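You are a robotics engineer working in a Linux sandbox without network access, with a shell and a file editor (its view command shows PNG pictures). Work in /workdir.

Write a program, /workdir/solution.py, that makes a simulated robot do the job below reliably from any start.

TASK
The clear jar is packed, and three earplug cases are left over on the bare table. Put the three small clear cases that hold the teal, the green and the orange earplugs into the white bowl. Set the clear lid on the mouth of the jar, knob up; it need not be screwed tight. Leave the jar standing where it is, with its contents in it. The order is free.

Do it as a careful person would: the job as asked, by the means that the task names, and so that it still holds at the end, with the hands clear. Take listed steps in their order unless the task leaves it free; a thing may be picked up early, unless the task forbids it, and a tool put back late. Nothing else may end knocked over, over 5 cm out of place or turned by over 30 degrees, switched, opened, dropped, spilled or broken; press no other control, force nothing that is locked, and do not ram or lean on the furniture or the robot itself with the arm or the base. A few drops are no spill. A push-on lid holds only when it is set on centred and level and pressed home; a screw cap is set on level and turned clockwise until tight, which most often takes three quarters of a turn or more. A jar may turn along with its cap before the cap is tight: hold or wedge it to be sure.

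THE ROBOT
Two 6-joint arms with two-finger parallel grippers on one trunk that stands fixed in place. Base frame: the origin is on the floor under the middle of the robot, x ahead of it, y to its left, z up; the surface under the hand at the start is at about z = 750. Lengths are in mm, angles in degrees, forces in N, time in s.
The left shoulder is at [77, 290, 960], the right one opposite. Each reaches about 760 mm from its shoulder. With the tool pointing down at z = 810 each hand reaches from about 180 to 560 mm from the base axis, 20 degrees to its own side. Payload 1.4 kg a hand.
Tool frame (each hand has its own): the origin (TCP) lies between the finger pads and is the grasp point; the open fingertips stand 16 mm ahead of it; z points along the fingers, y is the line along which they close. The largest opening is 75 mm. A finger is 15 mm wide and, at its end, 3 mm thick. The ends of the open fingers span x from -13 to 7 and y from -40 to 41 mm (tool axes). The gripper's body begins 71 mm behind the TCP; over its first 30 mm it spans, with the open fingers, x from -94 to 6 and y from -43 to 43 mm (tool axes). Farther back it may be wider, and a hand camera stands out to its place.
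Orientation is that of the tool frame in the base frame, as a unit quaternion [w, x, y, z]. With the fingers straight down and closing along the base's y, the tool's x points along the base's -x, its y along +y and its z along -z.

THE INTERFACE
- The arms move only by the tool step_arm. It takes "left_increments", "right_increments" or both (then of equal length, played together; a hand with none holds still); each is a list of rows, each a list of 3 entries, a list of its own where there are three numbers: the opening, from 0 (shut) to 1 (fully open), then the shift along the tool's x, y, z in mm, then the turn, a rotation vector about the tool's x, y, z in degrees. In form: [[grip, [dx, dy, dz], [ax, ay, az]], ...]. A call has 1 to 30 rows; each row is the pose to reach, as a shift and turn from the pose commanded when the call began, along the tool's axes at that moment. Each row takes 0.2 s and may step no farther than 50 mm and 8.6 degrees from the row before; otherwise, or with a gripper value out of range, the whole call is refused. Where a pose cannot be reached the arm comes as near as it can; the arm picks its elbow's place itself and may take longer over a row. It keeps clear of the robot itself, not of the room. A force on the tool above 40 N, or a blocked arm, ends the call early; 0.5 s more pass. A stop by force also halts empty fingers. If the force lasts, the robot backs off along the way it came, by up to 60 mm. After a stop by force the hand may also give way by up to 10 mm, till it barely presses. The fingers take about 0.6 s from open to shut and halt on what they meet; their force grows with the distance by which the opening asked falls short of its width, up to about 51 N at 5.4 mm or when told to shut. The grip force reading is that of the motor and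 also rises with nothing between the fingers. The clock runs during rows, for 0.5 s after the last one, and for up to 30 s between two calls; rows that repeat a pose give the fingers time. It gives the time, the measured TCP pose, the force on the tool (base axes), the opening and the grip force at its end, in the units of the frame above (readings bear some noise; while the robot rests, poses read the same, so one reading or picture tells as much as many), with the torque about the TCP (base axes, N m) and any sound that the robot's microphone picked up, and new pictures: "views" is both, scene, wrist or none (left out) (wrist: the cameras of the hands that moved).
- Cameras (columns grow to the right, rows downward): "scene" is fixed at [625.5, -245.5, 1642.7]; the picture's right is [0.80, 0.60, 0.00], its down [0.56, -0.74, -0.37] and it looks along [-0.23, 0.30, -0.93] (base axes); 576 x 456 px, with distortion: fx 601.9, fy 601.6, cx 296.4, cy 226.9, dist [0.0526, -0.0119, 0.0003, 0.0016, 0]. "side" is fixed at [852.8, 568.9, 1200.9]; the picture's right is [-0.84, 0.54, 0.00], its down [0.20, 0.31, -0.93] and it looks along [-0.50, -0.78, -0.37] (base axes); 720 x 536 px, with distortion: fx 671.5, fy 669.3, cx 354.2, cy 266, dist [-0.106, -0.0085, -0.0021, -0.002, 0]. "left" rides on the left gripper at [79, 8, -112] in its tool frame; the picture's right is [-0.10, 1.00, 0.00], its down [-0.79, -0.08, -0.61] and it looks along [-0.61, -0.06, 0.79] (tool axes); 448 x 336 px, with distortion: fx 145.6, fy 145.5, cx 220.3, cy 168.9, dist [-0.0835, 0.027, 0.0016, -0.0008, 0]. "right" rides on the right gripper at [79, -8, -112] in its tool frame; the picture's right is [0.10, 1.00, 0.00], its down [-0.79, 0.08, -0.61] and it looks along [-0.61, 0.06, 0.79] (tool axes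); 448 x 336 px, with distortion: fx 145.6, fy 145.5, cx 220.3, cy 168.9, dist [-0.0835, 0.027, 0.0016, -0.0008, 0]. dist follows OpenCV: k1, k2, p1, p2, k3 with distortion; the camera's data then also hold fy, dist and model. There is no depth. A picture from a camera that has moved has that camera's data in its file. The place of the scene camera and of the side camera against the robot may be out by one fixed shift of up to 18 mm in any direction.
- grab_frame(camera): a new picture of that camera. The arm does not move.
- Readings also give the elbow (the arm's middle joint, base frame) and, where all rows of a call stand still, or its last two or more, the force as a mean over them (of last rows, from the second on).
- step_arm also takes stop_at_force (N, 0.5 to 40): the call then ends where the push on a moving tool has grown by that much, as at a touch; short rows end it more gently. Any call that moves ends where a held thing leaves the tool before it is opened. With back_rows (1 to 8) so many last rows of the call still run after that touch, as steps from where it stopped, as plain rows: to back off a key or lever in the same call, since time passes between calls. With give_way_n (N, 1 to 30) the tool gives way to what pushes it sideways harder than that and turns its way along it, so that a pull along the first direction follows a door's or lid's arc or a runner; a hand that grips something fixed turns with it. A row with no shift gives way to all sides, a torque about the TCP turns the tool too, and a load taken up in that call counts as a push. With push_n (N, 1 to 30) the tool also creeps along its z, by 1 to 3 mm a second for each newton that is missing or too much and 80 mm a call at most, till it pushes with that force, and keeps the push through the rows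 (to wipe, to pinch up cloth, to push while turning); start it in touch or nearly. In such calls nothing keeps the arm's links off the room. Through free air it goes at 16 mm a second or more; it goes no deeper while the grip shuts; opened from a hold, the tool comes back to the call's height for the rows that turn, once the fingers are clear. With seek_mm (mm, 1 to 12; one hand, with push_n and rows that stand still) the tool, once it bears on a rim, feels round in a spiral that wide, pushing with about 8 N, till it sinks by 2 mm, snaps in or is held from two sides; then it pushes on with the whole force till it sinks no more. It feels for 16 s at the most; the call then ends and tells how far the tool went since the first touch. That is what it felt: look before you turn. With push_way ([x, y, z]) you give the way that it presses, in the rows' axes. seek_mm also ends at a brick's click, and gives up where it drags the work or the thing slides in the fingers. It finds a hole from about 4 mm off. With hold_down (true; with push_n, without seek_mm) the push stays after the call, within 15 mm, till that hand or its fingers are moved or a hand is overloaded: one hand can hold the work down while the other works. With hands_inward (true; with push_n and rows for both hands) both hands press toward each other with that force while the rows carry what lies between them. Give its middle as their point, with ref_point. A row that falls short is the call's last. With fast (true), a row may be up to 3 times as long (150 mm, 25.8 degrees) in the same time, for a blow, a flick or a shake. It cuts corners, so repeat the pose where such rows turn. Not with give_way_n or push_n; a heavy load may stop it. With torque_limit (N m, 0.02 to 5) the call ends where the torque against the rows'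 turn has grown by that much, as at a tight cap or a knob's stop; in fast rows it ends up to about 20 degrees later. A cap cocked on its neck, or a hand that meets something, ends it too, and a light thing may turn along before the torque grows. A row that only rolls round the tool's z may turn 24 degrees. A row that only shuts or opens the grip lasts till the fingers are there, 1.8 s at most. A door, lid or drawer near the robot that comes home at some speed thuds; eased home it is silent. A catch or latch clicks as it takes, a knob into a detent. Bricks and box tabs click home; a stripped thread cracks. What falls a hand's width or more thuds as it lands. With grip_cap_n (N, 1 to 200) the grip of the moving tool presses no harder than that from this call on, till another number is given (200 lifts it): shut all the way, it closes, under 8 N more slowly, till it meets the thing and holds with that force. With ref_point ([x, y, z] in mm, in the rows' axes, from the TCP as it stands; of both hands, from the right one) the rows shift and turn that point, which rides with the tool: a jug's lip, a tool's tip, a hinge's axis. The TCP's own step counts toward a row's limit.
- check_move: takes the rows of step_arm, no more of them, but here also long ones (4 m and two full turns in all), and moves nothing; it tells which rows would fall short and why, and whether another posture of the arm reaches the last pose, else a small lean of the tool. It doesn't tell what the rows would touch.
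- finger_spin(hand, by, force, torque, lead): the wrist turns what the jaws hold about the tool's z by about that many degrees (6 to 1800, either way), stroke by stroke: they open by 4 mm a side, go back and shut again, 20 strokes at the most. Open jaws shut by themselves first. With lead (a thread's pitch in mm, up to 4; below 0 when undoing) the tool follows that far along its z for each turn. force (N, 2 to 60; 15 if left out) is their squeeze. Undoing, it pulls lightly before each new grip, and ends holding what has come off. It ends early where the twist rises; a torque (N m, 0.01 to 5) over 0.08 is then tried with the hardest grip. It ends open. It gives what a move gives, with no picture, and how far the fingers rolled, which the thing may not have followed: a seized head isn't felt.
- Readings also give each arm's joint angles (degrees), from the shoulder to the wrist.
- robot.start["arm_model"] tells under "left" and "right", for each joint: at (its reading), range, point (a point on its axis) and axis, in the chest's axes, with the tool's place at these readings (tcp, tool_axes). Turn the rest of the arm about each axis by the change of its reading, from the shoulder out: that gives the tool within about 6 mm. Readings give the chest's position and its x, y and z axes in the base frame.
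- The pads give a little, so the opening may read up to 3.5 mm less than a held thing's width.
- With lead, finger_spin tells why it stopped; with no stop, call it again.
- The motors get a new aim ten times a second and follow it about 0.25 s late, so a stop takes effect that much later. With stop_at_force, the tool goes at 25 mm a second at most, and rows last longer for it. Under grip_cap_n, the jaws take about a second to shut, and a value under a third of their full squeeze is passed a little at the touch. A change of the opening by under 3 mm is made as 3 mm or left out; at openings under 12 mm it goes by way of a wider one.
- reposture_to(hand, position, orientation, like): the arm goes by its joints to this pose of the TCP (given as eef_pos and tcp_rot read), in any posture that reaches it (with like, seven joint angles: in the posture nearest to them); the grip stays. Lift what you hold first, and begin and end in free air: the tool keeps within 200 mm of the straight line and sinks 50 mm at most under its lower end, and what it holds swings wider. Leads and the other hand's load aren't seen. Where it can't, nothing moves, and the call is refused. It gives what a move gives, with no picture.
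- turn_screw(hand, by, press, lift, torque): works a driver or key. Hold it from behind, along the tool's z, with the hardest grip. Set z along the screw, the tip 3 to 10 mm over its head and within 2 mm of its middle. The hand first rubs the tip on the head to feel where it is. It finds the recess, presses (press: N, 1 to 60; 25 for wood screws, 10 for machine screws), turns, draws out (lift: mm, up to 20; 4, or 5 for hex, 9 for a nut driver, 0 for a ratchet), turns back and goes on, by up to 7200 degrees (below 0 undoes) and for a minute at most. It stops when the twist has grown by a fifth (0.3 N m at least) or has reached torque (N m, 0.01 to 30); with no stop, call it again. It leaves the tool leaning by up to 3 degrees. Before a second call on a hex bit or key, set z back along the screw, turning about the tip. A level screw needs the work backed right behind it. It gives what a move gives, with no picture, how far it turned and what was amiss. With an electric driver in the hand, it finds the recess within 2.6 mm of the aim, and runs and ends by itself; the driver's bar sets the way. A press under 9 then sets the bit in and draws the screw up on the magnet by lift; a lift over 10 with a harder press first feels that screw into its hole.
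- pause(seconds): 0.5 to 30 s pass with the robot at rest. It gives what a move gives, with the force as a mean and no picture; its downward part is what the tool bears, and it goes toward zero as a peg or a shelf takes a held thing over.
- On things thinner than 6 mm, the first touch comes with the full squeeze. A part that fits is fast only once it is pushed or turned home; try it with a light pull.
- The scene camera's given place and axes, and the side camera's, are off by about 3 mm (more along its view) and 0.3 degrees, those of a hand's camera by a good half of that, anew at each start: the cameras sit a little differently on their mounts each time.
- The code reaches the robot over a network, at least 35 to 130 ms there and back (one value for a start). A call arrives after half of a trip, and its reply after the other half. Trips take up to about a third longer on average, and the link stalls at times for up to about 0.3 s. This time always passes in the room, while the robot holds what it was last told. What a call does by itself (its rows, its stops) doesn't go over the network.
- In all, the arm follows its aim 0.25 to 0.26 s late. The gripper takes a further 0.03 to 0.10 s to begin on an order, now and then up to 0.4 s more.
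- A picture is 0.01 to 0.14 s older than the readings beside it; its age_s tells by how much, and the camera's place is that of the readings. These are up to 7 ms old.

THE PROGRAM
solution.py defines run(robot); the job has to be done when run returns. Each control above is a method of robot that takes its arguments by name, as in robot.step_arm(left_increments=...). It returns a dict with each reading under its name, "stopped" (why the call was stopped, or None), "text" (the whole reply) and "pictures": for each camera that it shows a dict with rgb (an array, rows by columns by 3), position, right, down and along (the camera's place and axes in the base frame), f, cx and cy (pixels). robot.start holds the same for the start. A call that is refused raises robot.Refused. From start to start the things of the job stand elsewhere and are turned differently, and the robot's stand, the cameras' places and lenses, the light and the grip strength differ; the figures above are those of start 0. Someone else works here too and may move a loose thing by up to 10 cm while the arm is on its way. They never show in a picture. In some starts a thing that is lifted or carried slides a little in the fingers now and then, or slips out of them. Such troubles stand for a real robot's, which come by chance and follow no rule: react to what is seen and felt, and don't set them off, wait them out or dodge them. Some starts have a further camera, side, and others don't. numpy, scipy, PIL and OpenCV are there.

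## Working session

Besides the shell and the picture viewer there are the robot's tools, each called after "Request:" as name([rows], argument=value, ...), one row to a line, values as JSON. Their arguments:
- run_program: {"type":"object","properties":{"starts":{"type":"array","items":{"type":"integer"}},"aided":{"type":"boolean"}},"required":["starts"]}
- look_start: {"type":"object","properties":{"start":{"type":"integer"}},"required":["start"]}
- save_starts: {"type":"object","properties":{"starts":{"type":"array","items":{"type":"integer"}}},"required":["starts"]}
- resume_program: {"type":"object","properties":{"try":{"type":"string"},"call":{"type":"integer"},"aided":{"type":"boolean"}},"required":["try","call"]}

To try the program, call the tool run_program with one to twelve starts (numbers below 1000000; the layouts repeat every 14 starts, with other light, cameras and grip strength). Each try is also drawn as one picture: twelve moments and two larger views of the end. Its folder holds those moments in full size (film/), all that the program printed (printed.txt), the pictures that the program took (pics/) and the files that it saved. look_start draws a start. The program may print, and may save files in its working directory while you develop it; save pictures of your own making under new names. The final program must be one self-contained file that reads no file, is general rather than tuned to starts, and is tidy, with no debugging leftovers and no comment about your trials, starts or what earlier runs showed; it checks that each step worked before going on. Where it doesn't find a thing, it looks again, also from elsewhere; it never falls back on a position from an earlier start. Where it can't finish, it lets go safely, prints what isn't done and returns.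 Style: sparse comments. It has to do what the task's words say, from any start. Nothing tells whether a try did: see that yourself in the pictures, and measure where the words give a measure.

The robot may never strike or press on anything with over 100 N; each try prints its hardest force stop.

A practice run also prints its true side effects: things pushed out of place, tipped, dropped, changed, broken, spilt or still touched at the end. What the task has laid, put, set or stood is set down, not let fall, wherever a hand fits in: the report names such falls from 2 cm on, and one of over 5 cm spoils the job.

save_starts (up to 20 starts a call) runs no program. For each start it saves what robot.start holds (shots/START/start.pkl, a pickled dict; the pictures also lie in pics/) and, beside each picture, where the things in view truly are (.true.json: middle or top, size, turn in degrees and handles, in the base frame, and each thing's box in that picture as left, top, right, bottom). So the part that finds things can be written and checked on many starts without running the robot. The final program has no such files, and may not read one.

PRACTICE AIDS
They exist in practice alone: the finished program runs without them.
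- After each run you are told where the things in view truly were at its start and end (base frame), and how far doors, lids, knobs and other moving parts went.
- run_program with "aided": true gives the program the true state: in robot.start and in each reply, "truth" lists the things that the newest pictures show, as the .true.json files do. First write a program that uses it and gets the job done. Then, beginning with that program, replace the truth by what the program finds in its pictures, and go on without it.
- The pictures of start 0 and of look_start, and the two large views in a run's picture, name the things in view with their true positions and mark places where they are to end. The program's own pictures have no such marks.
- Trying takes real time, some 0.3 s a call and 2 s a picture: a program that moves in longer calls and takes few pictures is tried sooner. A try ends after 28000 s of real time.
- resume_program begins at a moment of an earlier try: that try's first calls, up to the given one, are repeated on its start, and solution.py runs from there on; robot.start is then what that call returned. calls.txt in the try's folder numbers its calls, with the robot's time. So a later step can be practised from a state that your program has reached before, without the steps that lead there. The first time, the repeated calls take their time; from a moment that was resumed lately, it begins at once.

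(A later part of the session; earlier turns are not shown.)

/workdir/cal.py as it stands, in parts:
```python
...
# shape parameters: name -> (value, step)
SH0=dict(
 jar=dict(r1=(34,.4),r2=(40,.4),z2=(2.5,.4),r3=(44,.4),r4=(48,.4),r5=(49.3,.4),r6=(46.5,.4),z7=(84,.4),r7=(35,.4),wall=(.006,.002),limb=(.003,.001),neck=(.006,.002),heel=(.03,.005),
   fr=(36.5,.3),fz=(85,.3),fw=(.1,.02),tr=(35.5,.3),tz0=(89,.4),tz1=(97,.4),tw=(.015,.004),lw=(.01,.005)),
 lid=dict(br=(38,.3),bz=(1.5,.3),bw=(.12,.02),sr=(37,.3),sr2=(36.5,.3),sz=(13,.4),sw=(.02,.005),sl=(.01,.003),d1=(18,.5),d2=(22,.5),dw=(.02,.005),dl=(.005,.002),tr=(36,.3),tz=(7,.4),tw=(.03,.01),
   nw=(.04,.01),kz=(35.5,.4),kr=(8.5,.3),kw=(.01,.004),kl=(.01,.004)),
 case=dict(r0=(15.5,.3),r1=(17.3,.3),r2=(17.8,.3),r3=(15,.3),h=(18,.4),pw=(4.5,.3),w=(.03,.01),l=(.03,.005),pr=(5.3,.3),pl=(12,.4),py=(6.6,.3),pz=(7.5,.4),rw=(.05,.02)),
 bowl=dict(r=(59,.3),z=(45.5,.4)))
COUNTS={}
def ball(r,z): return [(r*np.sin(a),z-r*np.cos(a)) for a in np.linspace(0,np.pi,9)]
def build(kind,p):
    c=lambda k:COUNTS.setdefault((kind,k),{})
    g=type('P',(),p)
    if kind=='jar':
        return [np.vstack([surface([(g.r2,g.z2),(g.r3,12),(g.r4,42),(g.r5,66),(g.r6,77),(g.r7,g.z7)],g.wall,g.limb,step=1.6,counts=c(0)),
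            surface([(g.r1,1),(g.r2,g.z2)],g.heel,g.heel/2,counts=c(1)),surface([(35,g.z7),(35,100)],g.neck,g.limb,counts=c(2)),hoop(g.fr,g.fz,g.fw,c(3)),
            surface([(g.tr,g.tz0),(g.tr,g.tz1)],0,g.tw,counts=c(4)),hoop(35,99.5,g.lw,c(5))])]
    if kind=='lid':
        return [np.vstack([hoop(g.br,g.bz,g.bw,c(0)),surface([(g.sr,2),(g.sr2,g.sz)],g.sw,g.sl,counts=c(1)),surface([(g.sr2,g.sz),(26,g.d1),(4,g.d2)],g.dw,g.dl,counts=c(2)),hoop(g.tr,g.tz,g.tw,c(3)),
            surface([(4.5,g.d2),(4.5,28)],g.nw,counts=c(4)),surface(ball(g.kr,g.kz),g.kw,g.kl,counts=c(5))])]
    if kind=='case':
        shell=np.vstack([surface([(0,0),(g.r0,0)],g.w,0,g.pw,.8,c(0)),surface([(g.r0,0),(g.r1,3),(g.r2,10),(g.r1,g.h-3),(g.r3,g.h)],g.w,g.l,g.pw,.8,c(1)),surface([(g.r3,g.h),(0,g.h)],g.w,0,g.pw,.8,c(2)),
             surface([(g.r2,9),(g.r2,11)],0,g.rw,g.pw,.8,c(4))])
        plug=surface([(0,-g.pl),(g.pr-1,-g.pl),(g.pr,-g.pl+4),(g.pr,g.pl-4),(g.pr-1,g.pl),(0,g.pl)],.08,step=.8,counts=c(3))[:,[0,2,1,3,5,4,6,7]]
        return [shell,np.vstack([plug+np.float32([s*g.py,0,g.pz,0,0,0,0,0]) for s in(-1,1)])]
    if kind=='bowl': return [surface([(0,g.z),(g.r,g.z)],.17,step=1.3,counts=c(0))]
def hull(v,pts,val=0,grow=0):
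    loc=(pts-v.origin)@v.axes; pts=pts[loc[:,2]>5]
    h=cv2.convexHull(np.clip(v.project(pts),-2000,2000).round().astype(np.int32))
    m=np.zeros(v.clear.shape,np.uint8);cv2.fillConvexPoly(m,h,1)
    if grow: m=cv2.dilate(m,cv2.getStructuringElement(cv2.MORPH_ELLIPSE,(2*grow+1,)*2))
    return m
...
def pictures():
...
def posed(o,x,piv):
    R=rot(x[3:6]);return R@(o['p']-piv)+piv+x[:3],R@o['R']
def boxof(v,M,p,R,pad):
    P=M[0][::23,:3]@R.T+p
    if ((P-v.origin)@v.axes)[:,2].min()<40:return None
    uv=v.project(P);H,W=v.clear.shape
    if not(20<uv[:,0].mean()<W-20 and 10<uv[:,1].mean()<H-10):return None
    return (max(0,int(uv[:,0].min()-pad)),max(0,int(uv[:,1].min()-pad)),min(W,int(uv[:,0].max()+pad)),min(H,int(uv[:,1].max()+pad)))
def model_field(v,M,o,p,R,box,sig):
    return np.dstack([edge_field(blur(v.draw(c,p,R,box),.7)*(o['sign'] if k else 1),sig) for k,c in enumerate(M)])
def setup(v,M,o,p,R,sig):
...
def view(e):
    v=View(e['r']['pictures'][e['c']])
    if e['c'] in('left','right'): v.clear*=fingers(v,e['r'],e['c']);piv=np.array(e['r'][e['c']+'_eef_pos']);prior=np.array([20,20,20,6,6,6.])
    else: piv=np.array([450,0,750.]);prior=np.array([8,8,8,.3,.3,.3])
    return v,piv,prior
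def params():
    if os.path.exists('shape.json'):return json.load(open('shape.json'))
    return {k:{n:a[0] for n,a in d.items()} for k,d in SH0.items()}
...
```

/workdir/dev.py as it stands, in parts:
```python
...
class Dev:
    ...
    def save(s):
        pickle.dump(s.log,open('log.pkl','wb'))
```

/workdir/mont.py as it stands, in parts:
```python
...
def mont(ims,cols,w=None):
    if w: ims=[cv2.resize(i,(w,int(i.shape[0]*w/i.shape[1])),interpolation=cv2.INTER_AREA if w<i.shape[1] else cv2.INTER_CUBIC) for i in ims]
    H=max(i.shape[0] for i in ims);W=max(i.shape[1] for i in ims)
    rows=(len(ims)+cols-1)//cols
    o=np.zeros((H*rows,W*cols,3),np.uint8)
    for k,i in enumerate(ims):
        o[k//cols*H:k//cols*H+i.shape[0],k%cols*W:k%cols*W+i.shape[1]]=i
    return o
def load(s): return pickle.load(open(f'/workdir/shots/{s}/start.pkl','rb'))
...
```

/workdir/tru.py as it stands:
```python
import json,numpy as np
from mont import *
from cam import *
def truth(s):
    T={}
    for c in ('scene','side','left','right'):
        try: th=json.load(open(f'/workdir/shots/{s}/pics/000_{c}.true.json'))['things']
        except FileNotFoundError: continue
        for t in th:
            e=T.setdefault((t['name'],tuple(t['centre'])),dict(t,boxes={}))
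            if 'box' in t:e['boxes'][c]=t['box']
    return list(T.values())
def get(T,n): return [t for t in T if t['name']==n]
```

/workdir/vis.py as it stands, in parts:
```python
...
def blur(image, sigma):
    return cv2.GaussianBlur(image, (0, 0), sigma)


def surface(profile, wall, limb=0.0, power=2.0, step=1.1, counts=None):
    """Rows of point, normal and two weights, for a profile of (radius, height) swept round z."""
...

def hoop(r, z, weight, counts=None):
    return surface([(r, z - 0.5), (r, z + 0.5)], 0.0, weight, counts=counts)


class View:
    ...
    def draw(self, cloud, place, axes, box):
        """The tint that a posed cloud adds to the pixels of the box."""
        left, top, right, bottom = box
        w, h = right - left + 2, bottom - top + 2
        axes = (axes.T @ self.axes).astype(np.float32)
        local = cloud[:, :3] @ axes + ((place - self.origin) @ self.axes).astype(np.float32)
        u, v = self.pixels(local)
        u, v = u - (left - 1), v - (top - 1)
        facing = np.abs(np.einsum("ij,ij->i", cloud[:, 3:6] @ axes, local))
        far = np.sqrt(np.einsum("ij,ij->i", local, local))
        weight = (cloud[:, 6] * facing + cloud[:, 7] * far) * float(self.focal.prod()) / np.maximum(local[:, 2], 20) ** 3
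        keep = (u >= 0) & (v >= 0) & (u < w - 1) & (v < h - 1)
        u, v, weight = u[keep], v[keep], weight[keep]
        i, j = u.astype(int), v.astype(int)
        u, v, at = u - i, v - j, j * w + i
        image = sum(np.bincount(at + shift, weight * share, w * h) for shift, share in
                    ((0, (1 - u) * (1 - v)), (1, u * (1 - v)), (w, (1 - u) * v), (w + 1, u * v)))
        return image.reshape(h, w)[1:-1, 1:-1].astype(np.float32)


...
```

View /workdir/v/a.png

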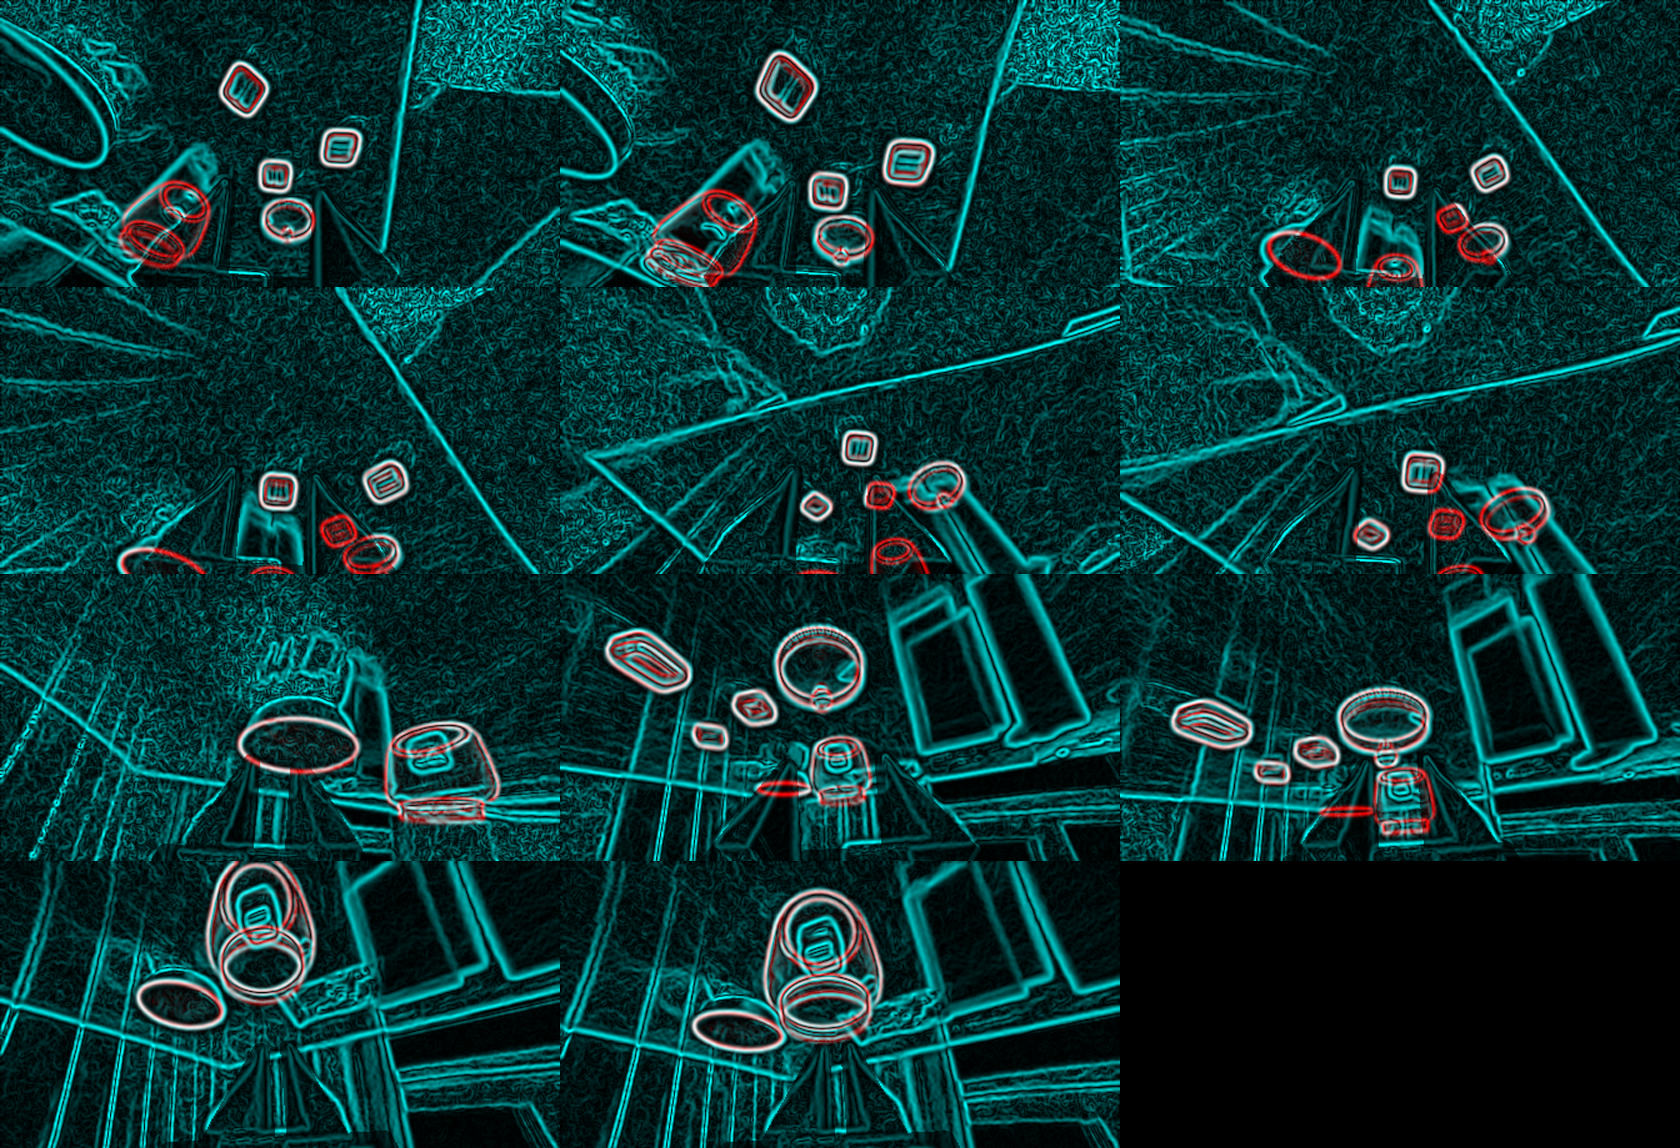

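```bash
cd /workdir; tail -n +24 cal.txt | sed 's/{.*//' | awk '{printf "%s%s",$0,(NR%3?" | ":"\n")}' | tr -s ' '; cat > cal2.py <<'E'
from cal import *
import sys
from multiprocessing import Pool
cv2.setNumThreads(1)
E=pictures();X=pickle.load(open('X.pkl','rb'));sh=params()
names=[(k,n) for k in SH0 for n in SH0[k]];stepv=np.array([SH0[k][n][1] for k,n in names]);base=np.array([SH0[k][n][0] for k,n in names])
def work(i):
    e=E[i];v,piv,prior=view(e);x,sc=X[i];sig=1.1;N=len(names)
    if max(sc.values(),default=0)<.5:return None
    H=np.zeros((N+6,N+6));g=np.zeros(N+6);sc={};q={}
    for j,o in enumerate(e['O']):
        M=MS[o['kind']];S=setup(v,M,o,*posed(o,x,piv),sig)
        if S is None:continue
        box,w,I=S;f=lambda y,M=M:(model_field(v,M,o,*posed(o,y,piv),box,sig)*w).ravel()
        m=f(x);I=(I*w).ravel();k=I@m/(m@m+1e-6);sc[j]=k
        if k<.55:continue
        q.setdefault(o['kind'],[]).append(I@m/np.sqrt((m@m)*(I@I)))
        d=np.linalg.norm(v.origin-o['p'])/v.focal[0]*.3
        st=[d,d,d,.1,.1,.1];J=[(f(x+np.eye(6)[a]*st[a])-f(x-np.eye(6)[a]*st[a]))/2/st[a] for a in range(6)];idx=list(range(6))
        for a,(kk,n) in enumerate(names):
            if kk==o['kind']: J.append((f(x,VAR[a][0])-f(x,VAR[a][1]))/2);idx.append(6+a)
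        J=np.array(J);a=(1 if e['c'] in('left','right') else .4)/(3*sig**2);k=.85
        H[np.ix_(idx,idx)]+=a*k*k*J@J.T;g[idx]+=a*k*J@(I-k*m)
    H[:6,:6]+=np.diag(1/prior**2);g[:6]-=x/prior**2
    Hi=np.linalg.inv(H[:6,:6])
    return H[6:,6:]-H[6:,:6]@Hi@H[:6,6:],g[6:]-H[6:,:6]@Hi@g[:6],Hi@g[:6],Hi@H[:6,6:],sc,q
for it in range(int(sys.argv[1])):
    COUNTS.clear();MS={k:build(k,sh[k]) for k in sh}
    VAR=[[build(k,dict(sh[k],**{n:sh[k][n]+s*SH0[k][n][1]*.7})) for s in(1,-1)] for k,n in names]
    with Pool(2) as p:R=p.map(work,range(len(E)))
    cur=np.array([sh[k][n] for k,n in names]);u=(cur-base)/stepv/.7
    H=sum(r[0] for r in R if r)+np.eye(len(names))*.6;g=sum(r[1] for r in R if r)-.1*u
    d=np.clip(np.linalg.solve(H,g),-3,3)
    for (k,n),a in zip(names,d*stepv*.7): sh[k][n]=max(sh[k][n]+a,0)
    for i,r in enumerate(R):
        if r:X[i]=(X[i][0]+r[2]-r[3]@d,r[4])
    print(it,{k:round(float(np.mean(sum((r[5].get(k,[]) for r in R if r),[]))),3) for k in sh},np.abs(d).max(),flush=True)
    json.dump(sh,open('shape.json','w'));pickle.dump(X,open('X.pkl','wb'))
for k in sh:print(k,{n:round(float(a),3) for n,a in sh[k].items()})
E
time OMP_NUM_THREADS=1 python3 cal2.py 8
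```

```text
2 case_hi right [-9.5 17.3 5.3 3.5 -5.5 5.2] | 2 case_lo right [-9.6 17.8 4. 3.7 -5.5 5.2] | 2 case_hi right [-2.5 11.8 4.8 3.5 -3.9 5.5] 
2 case_lo right [-0.8 13.8 6. 1.4 -0.5 5.1] | 2 case_hi right [-6.8 23. 4.8 4.8 -1.3 5.2] | 2 case_lo right [-5.7 23.8 4.9 5. -1.4 5. ] 
2 bowl right [-5.1 4.3 19.2 -2. -6.6 -0.1] | 2 lid_hi left [ 0.7 1.1 -0.7 -1.7 1.8 2.1] | 2 lid_lo left [-0.2 -0.3 -1.9 -2.3 1.6 2. ] 
2 jar_hi left [ 3.4 0.8 -3.7 -3. 0.9 0.9] | 2 jar_lo left [ 4.6 2.2 -2. -2.9 1.1 1.1] | 3 case_hi right [ -1.1 -10.8 0.6 -0.5 3.7 -1.2] 
3 case_hi right [ -0.4 -10.1 -2.9 -1.3 2.7 -2.1] | 3 case_lo right [ 3.2 -9.6 0.2 -1.7 3.9 -1.6] | 3 case_hi right [ 4. -12.6 -1.1 -2. 2.7 -1.9] 
3 case_lo right [ 4.7 -12.9 2. -1.7 3.2 -1.9] | 3 bowl right [ 2.7 -6. -9.1 0.3 4.2 -0.6] | 3 lid_hi left [ 0.4 -8.3 6.7 -1. -3.2 0.3] 
3 lid_lo left [-2.4 -7.5 7.6 -1.1 -4.1 0.8] | 3 jar_hi left [ 5.2 -4.3 4.2 -2.2 -3.4 -0.3] | 3 jar_lo left [ 4.3 -5.6 4.4 -2. -3.4 -0.3] 
5 case_hi right [-5.8 4.7 0.4 2.6 -0.4 -2.8] | 5 case_lo right [-5. 6.1 -0.2 1.9 0.2 -2.6] | 5 case_hi right [ 1.7 2.1 -0.2 2.2 0.1 -2.7] 
5 case_lo right [-1.1 6.8 4. -1.3 -1.6 -3.4] | 5 case_hi right [-0.2 9.8 -1.8 0.7 0.5 -3.5] | 5 case_lo right [-0.2 8.2 -0.7 1.3 0.1 -3.7] 
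5 bowl right [-2. 1.9 1.1 0.9 -1.5 -3.1] | 5 lid_hi left [-1.6 3. 0. 0.9 0.7 -0.4] | 5 lid_lo left [-1.4 1.7 0.4 0.9 1. -0.2] 
5 jar_hi left [ 0.7 4.3 -3.1 -0.5 0.9 -2. ] | 5 jar_lo left [ 1.6 2.5 -2.3 -0. 1.3 -2. ] | 8 case_hi right [-4.2 7.1 3.8 1.4 -2.4 1. ] 
8 case_hi right [-6.3 5.3 -0.6 0.2 -3. 0.7] | 8 case_lo right [-7.1 6.7 2.3 -0.2 -2.4 0.6] | 8 case_hi right [-3.6 7.8 1. 1.7 -1.4 0.9] 
8 case_lo right [-1.5 10.3 4.7 -1.2 0.3 0.8] | 8 bowl right [-0.8 4.9 1.5 0.8 -2.3 1. ] | 8 lid_hi left [-0.6 -6.8 3.4 -1.6 -1.6 0.8] 
8 lid_lo left [-4. -8.1 5.7 -0.9 -2.5 1.7] | 8 jar_hi left [-0.2 -1.9 2.3 -2.2 -2.6 0.4] | 8 jar_lo left [ 0.1 -3.3 4.2 -2. -2.7 0.4] 
0 {'jar': 0.734, 'lid': 0.699, 'case': 0.616, 'bowl': 0.741} 3.0
1 {'jar': 0.772, 'lid': 0.73, 'case': 0.65, 'bowl': 0.751} 3.0
2 {'jar': 0.779, 'lid': 0.736, 'case': 0.652, 'bowl': 0.759} 3.0
3 {'jar': 0.78, 'lid': 0.742, 'case': 0.69, 'bowl': 0.763} 3.0
4 {'jar': 0.78, 'lid': 0.742, 'case': 0.693, 'bowl': 0.762} 3.0
5 {'jar': 0.78, 'lid': 0.745, 'case': 0.693, 'bowl': 0.767} 3.0
6 {'jar': 0.78, 'lid': 0.739, 'case': 0.694, 'bowl': 0.764} 3.0
7 {'jar': 0.78, 'lid': 0.728, 'case': 0.694, 'bowl': 0.769} 3.0
jar {'r1': 32.909, 'r2': 39.529, 'z2': 1.722, 'r3': 44.486, 'r4': 47.497, 'r5': 49.23, 'r6': 46.897, 'z7': 82.886, 'r7': 32.854, 'wall': 0.012, 'limb': 0.0, 'neck': 0.014, 'heel': 0.02, 'fr': 36.996, 'fz': 84.817, 'fw': 0.094, 'tr': 35.851, 'tz0': 89.364, 'tz1': 97.755, 'tw': 0.01, 'lw': 0.0}
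lid {'br': 38.606, 'bz': 1.711, 'bw': 0.064, 'sr': 40.076, 'sr2': 37.965, 'sz': 14.995, 'sw': 0.031, 'sl': 0.001, 'd1': 16.209, 'd2': 18.363, 'dw': 0.0, 'dl': 0.031, 'tr': 35.667, 'tz': 4.14, 'tw': 0.024, 'nw': 0.027, 'kz': 34.547, 'kr': 9.271, 'kw': 0.001, 'kl': 0.004}
case {'r0': 14.85, 'r1': 18.392, 'r2': 17.499, 'r3': 13.283, 'h': 18.346, 'pw': 4.733, 'w': 0.06, 'l': 0.0, 'pr': 5.369, 'pl': 10.616, 'py': 6.654, 'pz': 8.604, 'rw': 0.019}
bowl {'r': 60.28, 'z': 45.188}
real	3m55.886s
user	6m49.653s
sys	0m4.081s
```

```bash
cd /workdir; cat > show.py <<'E'
from cal import *
E=pictures();X=pickle.load(open('X.pkl','rb'));sh=params();MS={k:build(k,sh[k]) for k in sh}
A=[];B=[]
for s,tag,kind in((0,'lid_hi','lid'),(0,'lid_lo','lid'),(10,'lid_lo','lid'),(3,'lid_lo','lid'),(0,'jar_lo','jar'),(5,'jar_hi','jar')):
    i=next(i for i,e in enumerate(E) if e['s']==s and e['tag']==tag);e=E[i];v,piv,_=view(e)
    o=next(o for o in e['O'] if o['kind']==kind);p,R=posed(o,X[i][0],piv);box=boxof(v,MS[kind],p,R,6);l,t,r,b=box
    g=v.tints[0][t:b,l:r];g=g-np.percentile(g,10);m=blur(v.draw(MS[kind][0],p,R,box),.7)
    for L,x in((A,g),(B,m)):
        x=np.clip(x/.14*255,0,255).astype(np.uint8);k=300/max(x.shape)
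        L.append(np.repeat(cv2.resize(x,None,fx=k,fy=k,interpolation=cv2.INTER_CUBIC)[...,None],3,2))
save('a',mont(A+B,6))
E
python3 show.py
```

```text
(no output)
```

View /workdir/v/a.png

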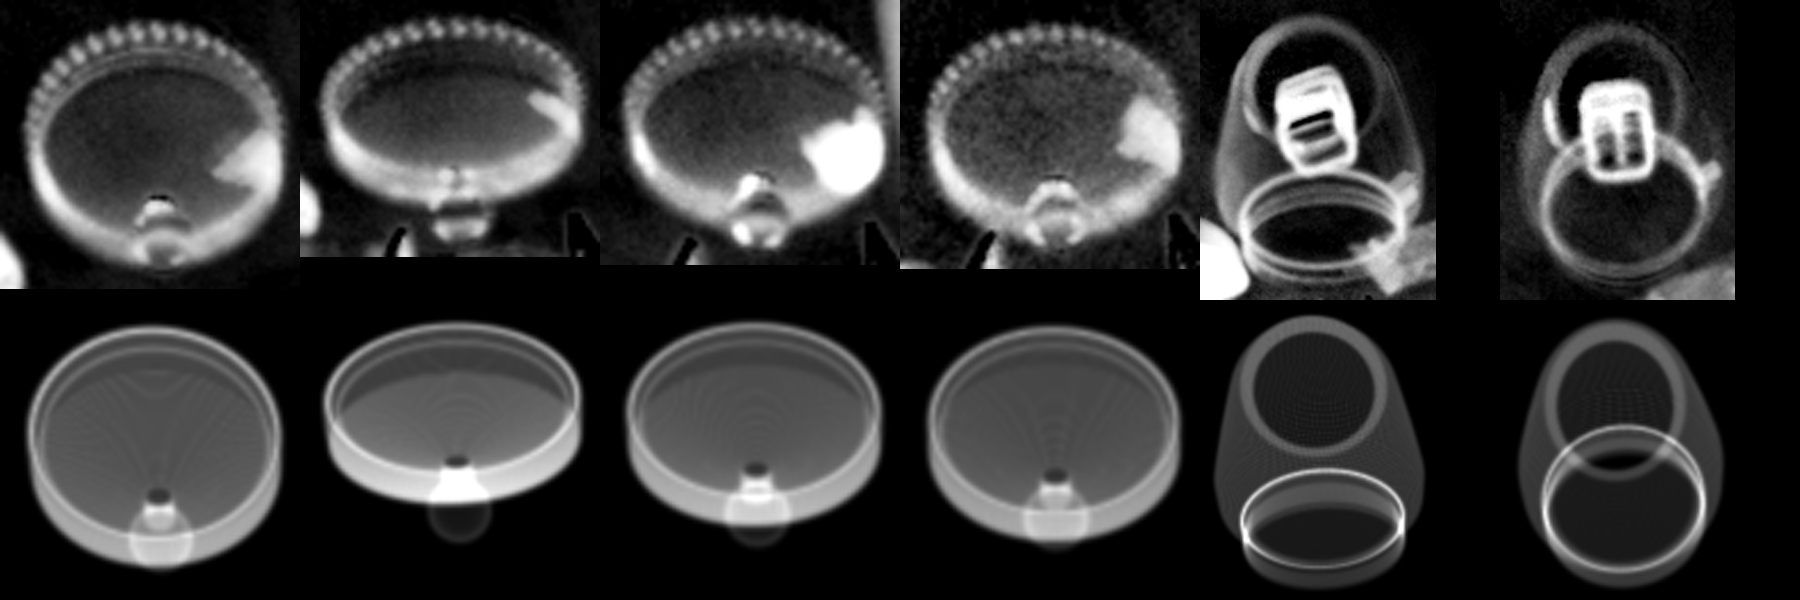

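```bash
cd /workdir; python3 - <<'E'
s=open('vis.py').read()
s=s.replace('''def hoop(r, z, weight, counts=None):
    return surface([(r, z - 0.5), (r, z + 0.5)], 0.0, weight, counts=counts)''','''def hoop(r, z, size, wall, counts=None):
    return surface([(r + size * np.cos(a), z + size * np.sin(a)) for a in np.arange(7) * np.pi / 3], wall, step=1.4, counts=counts)''')
s=s.replace('''        facing = np.abs(np.einsum("ij,ij->i", cloud[:, 3:6] @ axes, local))
        far = np.sqrt(np.einsum("ij,ij->i", local, local))
        weight = (cloud[:, 6] * facing + cloud[:, 7] * far) * float(self.focal.prod()) / np.maximum(local[:, 2], 20) ** 3
''','''        far = np.sqrt(np.einsum("ij,ij->i", local, local))
        facing = np.abs(np.einsum("ij,ij->i", cloud[:, 3:6] @ axes, local)) / far
        weight = facing * (cloud[:, 6] + cloud[:, 7] * (1 - facing) ** 2)
        weight *= far * float(self.focal.prod()) / np.maximum(local[:, 2], 20) ** 3
''')
open('vis.py','w').write(s)
s=open('cal.py').read()
a=s.index('SH0=dict(');b=s.index('def hull')
s=s[:a]+'''SH0=dict(
 jar=dict(r1=(33,.4),r2=(39.5,.4),z2=(1.8,.4),r3=(44.5,.4),r4=(47.5,.4),r5=(49.2,.4),r6=(46.9,.4),z7=(83,.4),r7=(35,.4),wall=(.01,0),limb=(.01,0),neck=(.008,0),heel=(.02,0),
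   fr=(37,.3),fz=(84.8,.3),fs=(1.3,.15),fw=(.025,0),tr=(35.8,.3),tz0=(89.4,.4),tz1=(97.7,.4),tw=(.012,0)),
 lid=dict(br=(38.3,.3),bz=(1.7,.3),bs=(1.5,.15),bw=(.025,0),sr=(38,.3),sr2=(37.5,.3),sz=(13,.4),sw=(.02,0),sl=(.03,0),d0=(34,.4),d1=(16,.4),d2=(20,.4),dw=(.02,0),dl=(.1,0),tr=(36,.3),tz=(6,.4),tw=(.007,0),
   nw=(.027,0),kz=(35,.4),kr=(8.8,.3),kw=(.004,0),kl=(.03,0)),
 case=dict(r0=(15.5,.3),r1=(17.8,.3),r3=(14.5,.3),h=(18.3,.4),pw=(4.7,.3),w=(.05,0),l=(.03,0),pr=(5.4,.3),pl=(10.8,.4),py=(6.65,.3),pz=(8.4,.4)),
 bowl=dict(r=(60,.3),z=(45.3,.4)))
COUNTS={}
def ball(r,z): return [(r*np.sin(a),z-r*np.cos(a)) for a in np.linspace(0,np.pi,9)]
def build(kind,p):
    c=lambda k:COUNTS.setdefault((kind,k),{})
    g=type('P',(),p)
    if kind=='jar':
        return [np.vstack([surface([(g.r2,g.z2),(g.r3,12),(g.r4,42),(g.r5,66),(g.r6,77),(g.r7,g.z7)],g.wall,g.limb,step=1.6,counts=c(0)),
            surface([(g.r1,1),(g.r2,g.z2)],g.heel,counts=c(1)),surface([(35,g.z7),(35,100)],g.neck,g.limb,counts=c(2)),hoop(g.fr,g.fz,g.fs,g.fw,c(3)),
            surface([(g.tr,g.tz0),(g.tr,g.tz1)],g.tw,counts=c(4))])]
    if kind=='lid':
        return [np.vstack([hoop(g.br,g.bz,g.bs,g.bw,c(0)),surface([(g.sr,2),(g.sr2,g.sz)],g.sw,g.sl,counts=c(1)),surface([(g.sr2,g.sz),(g.d0,g.d1),(4,g.d2)],g.dw,g.dl,counts=c(2)),hoop(g.tr,g.tz,1,g.tw,c(3)),
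            surface([(4.5,g.d2),(4.5,28)],g.nw,counts=c(4)),surface(ball(g.kr,g.kz),g.kw,g.kl,counts=c(5))])]
    if kind=='case':
        shell=surface([(0,0),(g.r0,0),(g.r1,3),(g.r1,g.h-4),(g.r3,g.h),(0,g.h)],g.w,g.l,g.pw,.8,c(0))
        plug=surface([(0,-g.pl),(g.pr-1,-g.pl),(g.pr,-g.pl+4),(g.pr,g.pl-4),(g.pr-1,g.pl),(0,g.pl)],.08,step=.8,counts=c(3))[:,[0,2,1,3,5,4,6,7]]
        return [shell,np.vstack([plug+np.float32([s*g.py,0,g.pz,0,0,0,0,0]) for s in(-1,1)])]
    if kind=='bowl': return [surface([(0,g.z),(g.r,g.z)],.17,step=1.3,counts=c(0))]
'''+s[b:]
open('cal.py','w').write(s)
s=open('cal2.py').read()
s=s.replace("sh[k][n]+s*SH0[k][n][1]*.7","bump(k,n,s)").replace("for it in range","def bump(k,n,s): return sh[k][n]+s*SH0[k][n][1]*.7 if SH0[k][n][1] else sh[k][n]*np.exp(.15*s)\nfor it in range")
s=s.replace("u=(cur-base)/stepv/.7","u=np.where(stepv>0,(cur-base)/(stepv+1e-9)/.7,np.log(cur/base)/.15)")
s=s.replace("np.eye(len(names))*.6;g=sum(r[1] for r in R if r)-.1*u","np.eye(len(names))*2;H+=np.diag(np.diag(H))*.15;g=sum(r[1] for r in R if r)-.3*u")
s=s.replace("d=np.clip(np.linalg.solve(H,g),-3,3)","d=np.linalg.solve(H,g);d/=max(1,np.abs(d).max()/3)")
s=s.replace("for (k,n),a in zip(names,d*stepv*.7): sh[k][n]=max(sh[k][n]+a,0)","for (k,n),a in zip(names,d): sh[k][n]=bump(k,n,a)")
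open('cal2.py','w').write(s)
E
rm shape.json; time OMP_NUM_THREADS=1 python3 cal2.py 14; python3 show.py
```

```text
0 {'jar': 0.766, 'lid': 0.733, 'case': 0.685, 'bowl': 0.767} 3.0
1 {'jar': 0.778, 'lid': 0.745, 'case': 0.692, 'bowl': 0.768} 3.0
2 {'jar': 0.781, 'lid': 0.75, 'case': 0.69, 'bowl': 0.769} 2.0751166015326343
3 {'jar': 0.782, 'lid': 0.752, 'case': 0.69, 'bowl': 0.769} 1.1848451715005377
4 {'jar': 0.783, 'lid': 0.753, 'case': 0.691, 'bowl': 0.771} 1.219658020300544
5 {'jar': 0.783, 'lid': 0.755, 'case': 0.691, 'bowl': 0.771} 1.1185812991682844
6 {'jar': 0.784, 'lid': 0.757, 'case': 0.691, 'bowl': 0.77} 0.9492619801284767
7 {'jar': 0.778, 'lid': 0.759, 'case': 0.691, 'bowl': 0.771} 0.7645479903144371
8 {'jar': 0.779, 'lid': 0.759, 'case': 0.691, 'bowl': 0.768} 0.6499707210823276
9 {'jar': 0.779, 'lid': 0.76, 'case': 0.691, 'bowl': 0.768} 0.4780741187556979
10 {'jar': 0.779, 'lid': 0.759, 'case': 0.69, 'bowl': 0.767} 0.3635143945930285
11 {'jar': 0.779, 'lid': 0.76, 'case': 0.691, 'bowl': 0.767} 0.3242506589648399
12 {'jar': 0.779, 'lid': 0.761, 'case': 0.691, 'bowl': 0.767} 0.3014926285794452
13 {'jar': 0.779, 'lid': 0.762, 'case': 0.691, 'bowl': 0.767} 0.33848009498779474
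jar {'r1': 32.924, 'r2': 39.557, 'z2': 1.47, 'r3': 44.392, 'r4': 47.585, 'r5': 49.02, 'r6': 46.691, 'z7': 83.351, 'r7': 33.099, 'wall': 0.01, 'limb': 0.01, 'neck': 0.005, 'heel': 0.032, 'fr': 36.86, 'fz': 84.683, 'fs': 2.009, 'fw': 0.022, 'tr': 35.773, 'tz0': 89.026, 'tz1': 98.127, 'tw': 0.027}
lid {'br': 38.277, 'bz': 1.528, 'bs': 2.847, 'bw': 0.015, 'sr': 40.104, 'sr2': 37.959, 'sz': 14.576, 'sw': 0.026, 'sl': 0.01, 'd0': 35.676, 'd1': 15.202, 'd2': 18.547, 'dw': 0.021, 'dl': 0.143, 'tr': 35.683, 'tz': 6.659, 'tw': 0.009, 'nw': 0.031, 'kz': 33.919, 'kr': 9.337, 'kw': 0.004, 'kl': 0.033}
case {'r0': 15.257, 'r1': 18.509, 'r3': 14.707, 'h': 17.886, 'pw': 4.436, 'w': 0.06, 'l': 0.016, 'pr': 5.326, 'pl': 10.61, 'py': 6.674, 'pz': 8.281}
bowl {'r': 60.576, 'z': 45.043}
real	6m44.965s
user	11m46.713s
sys	0m4.763s
```

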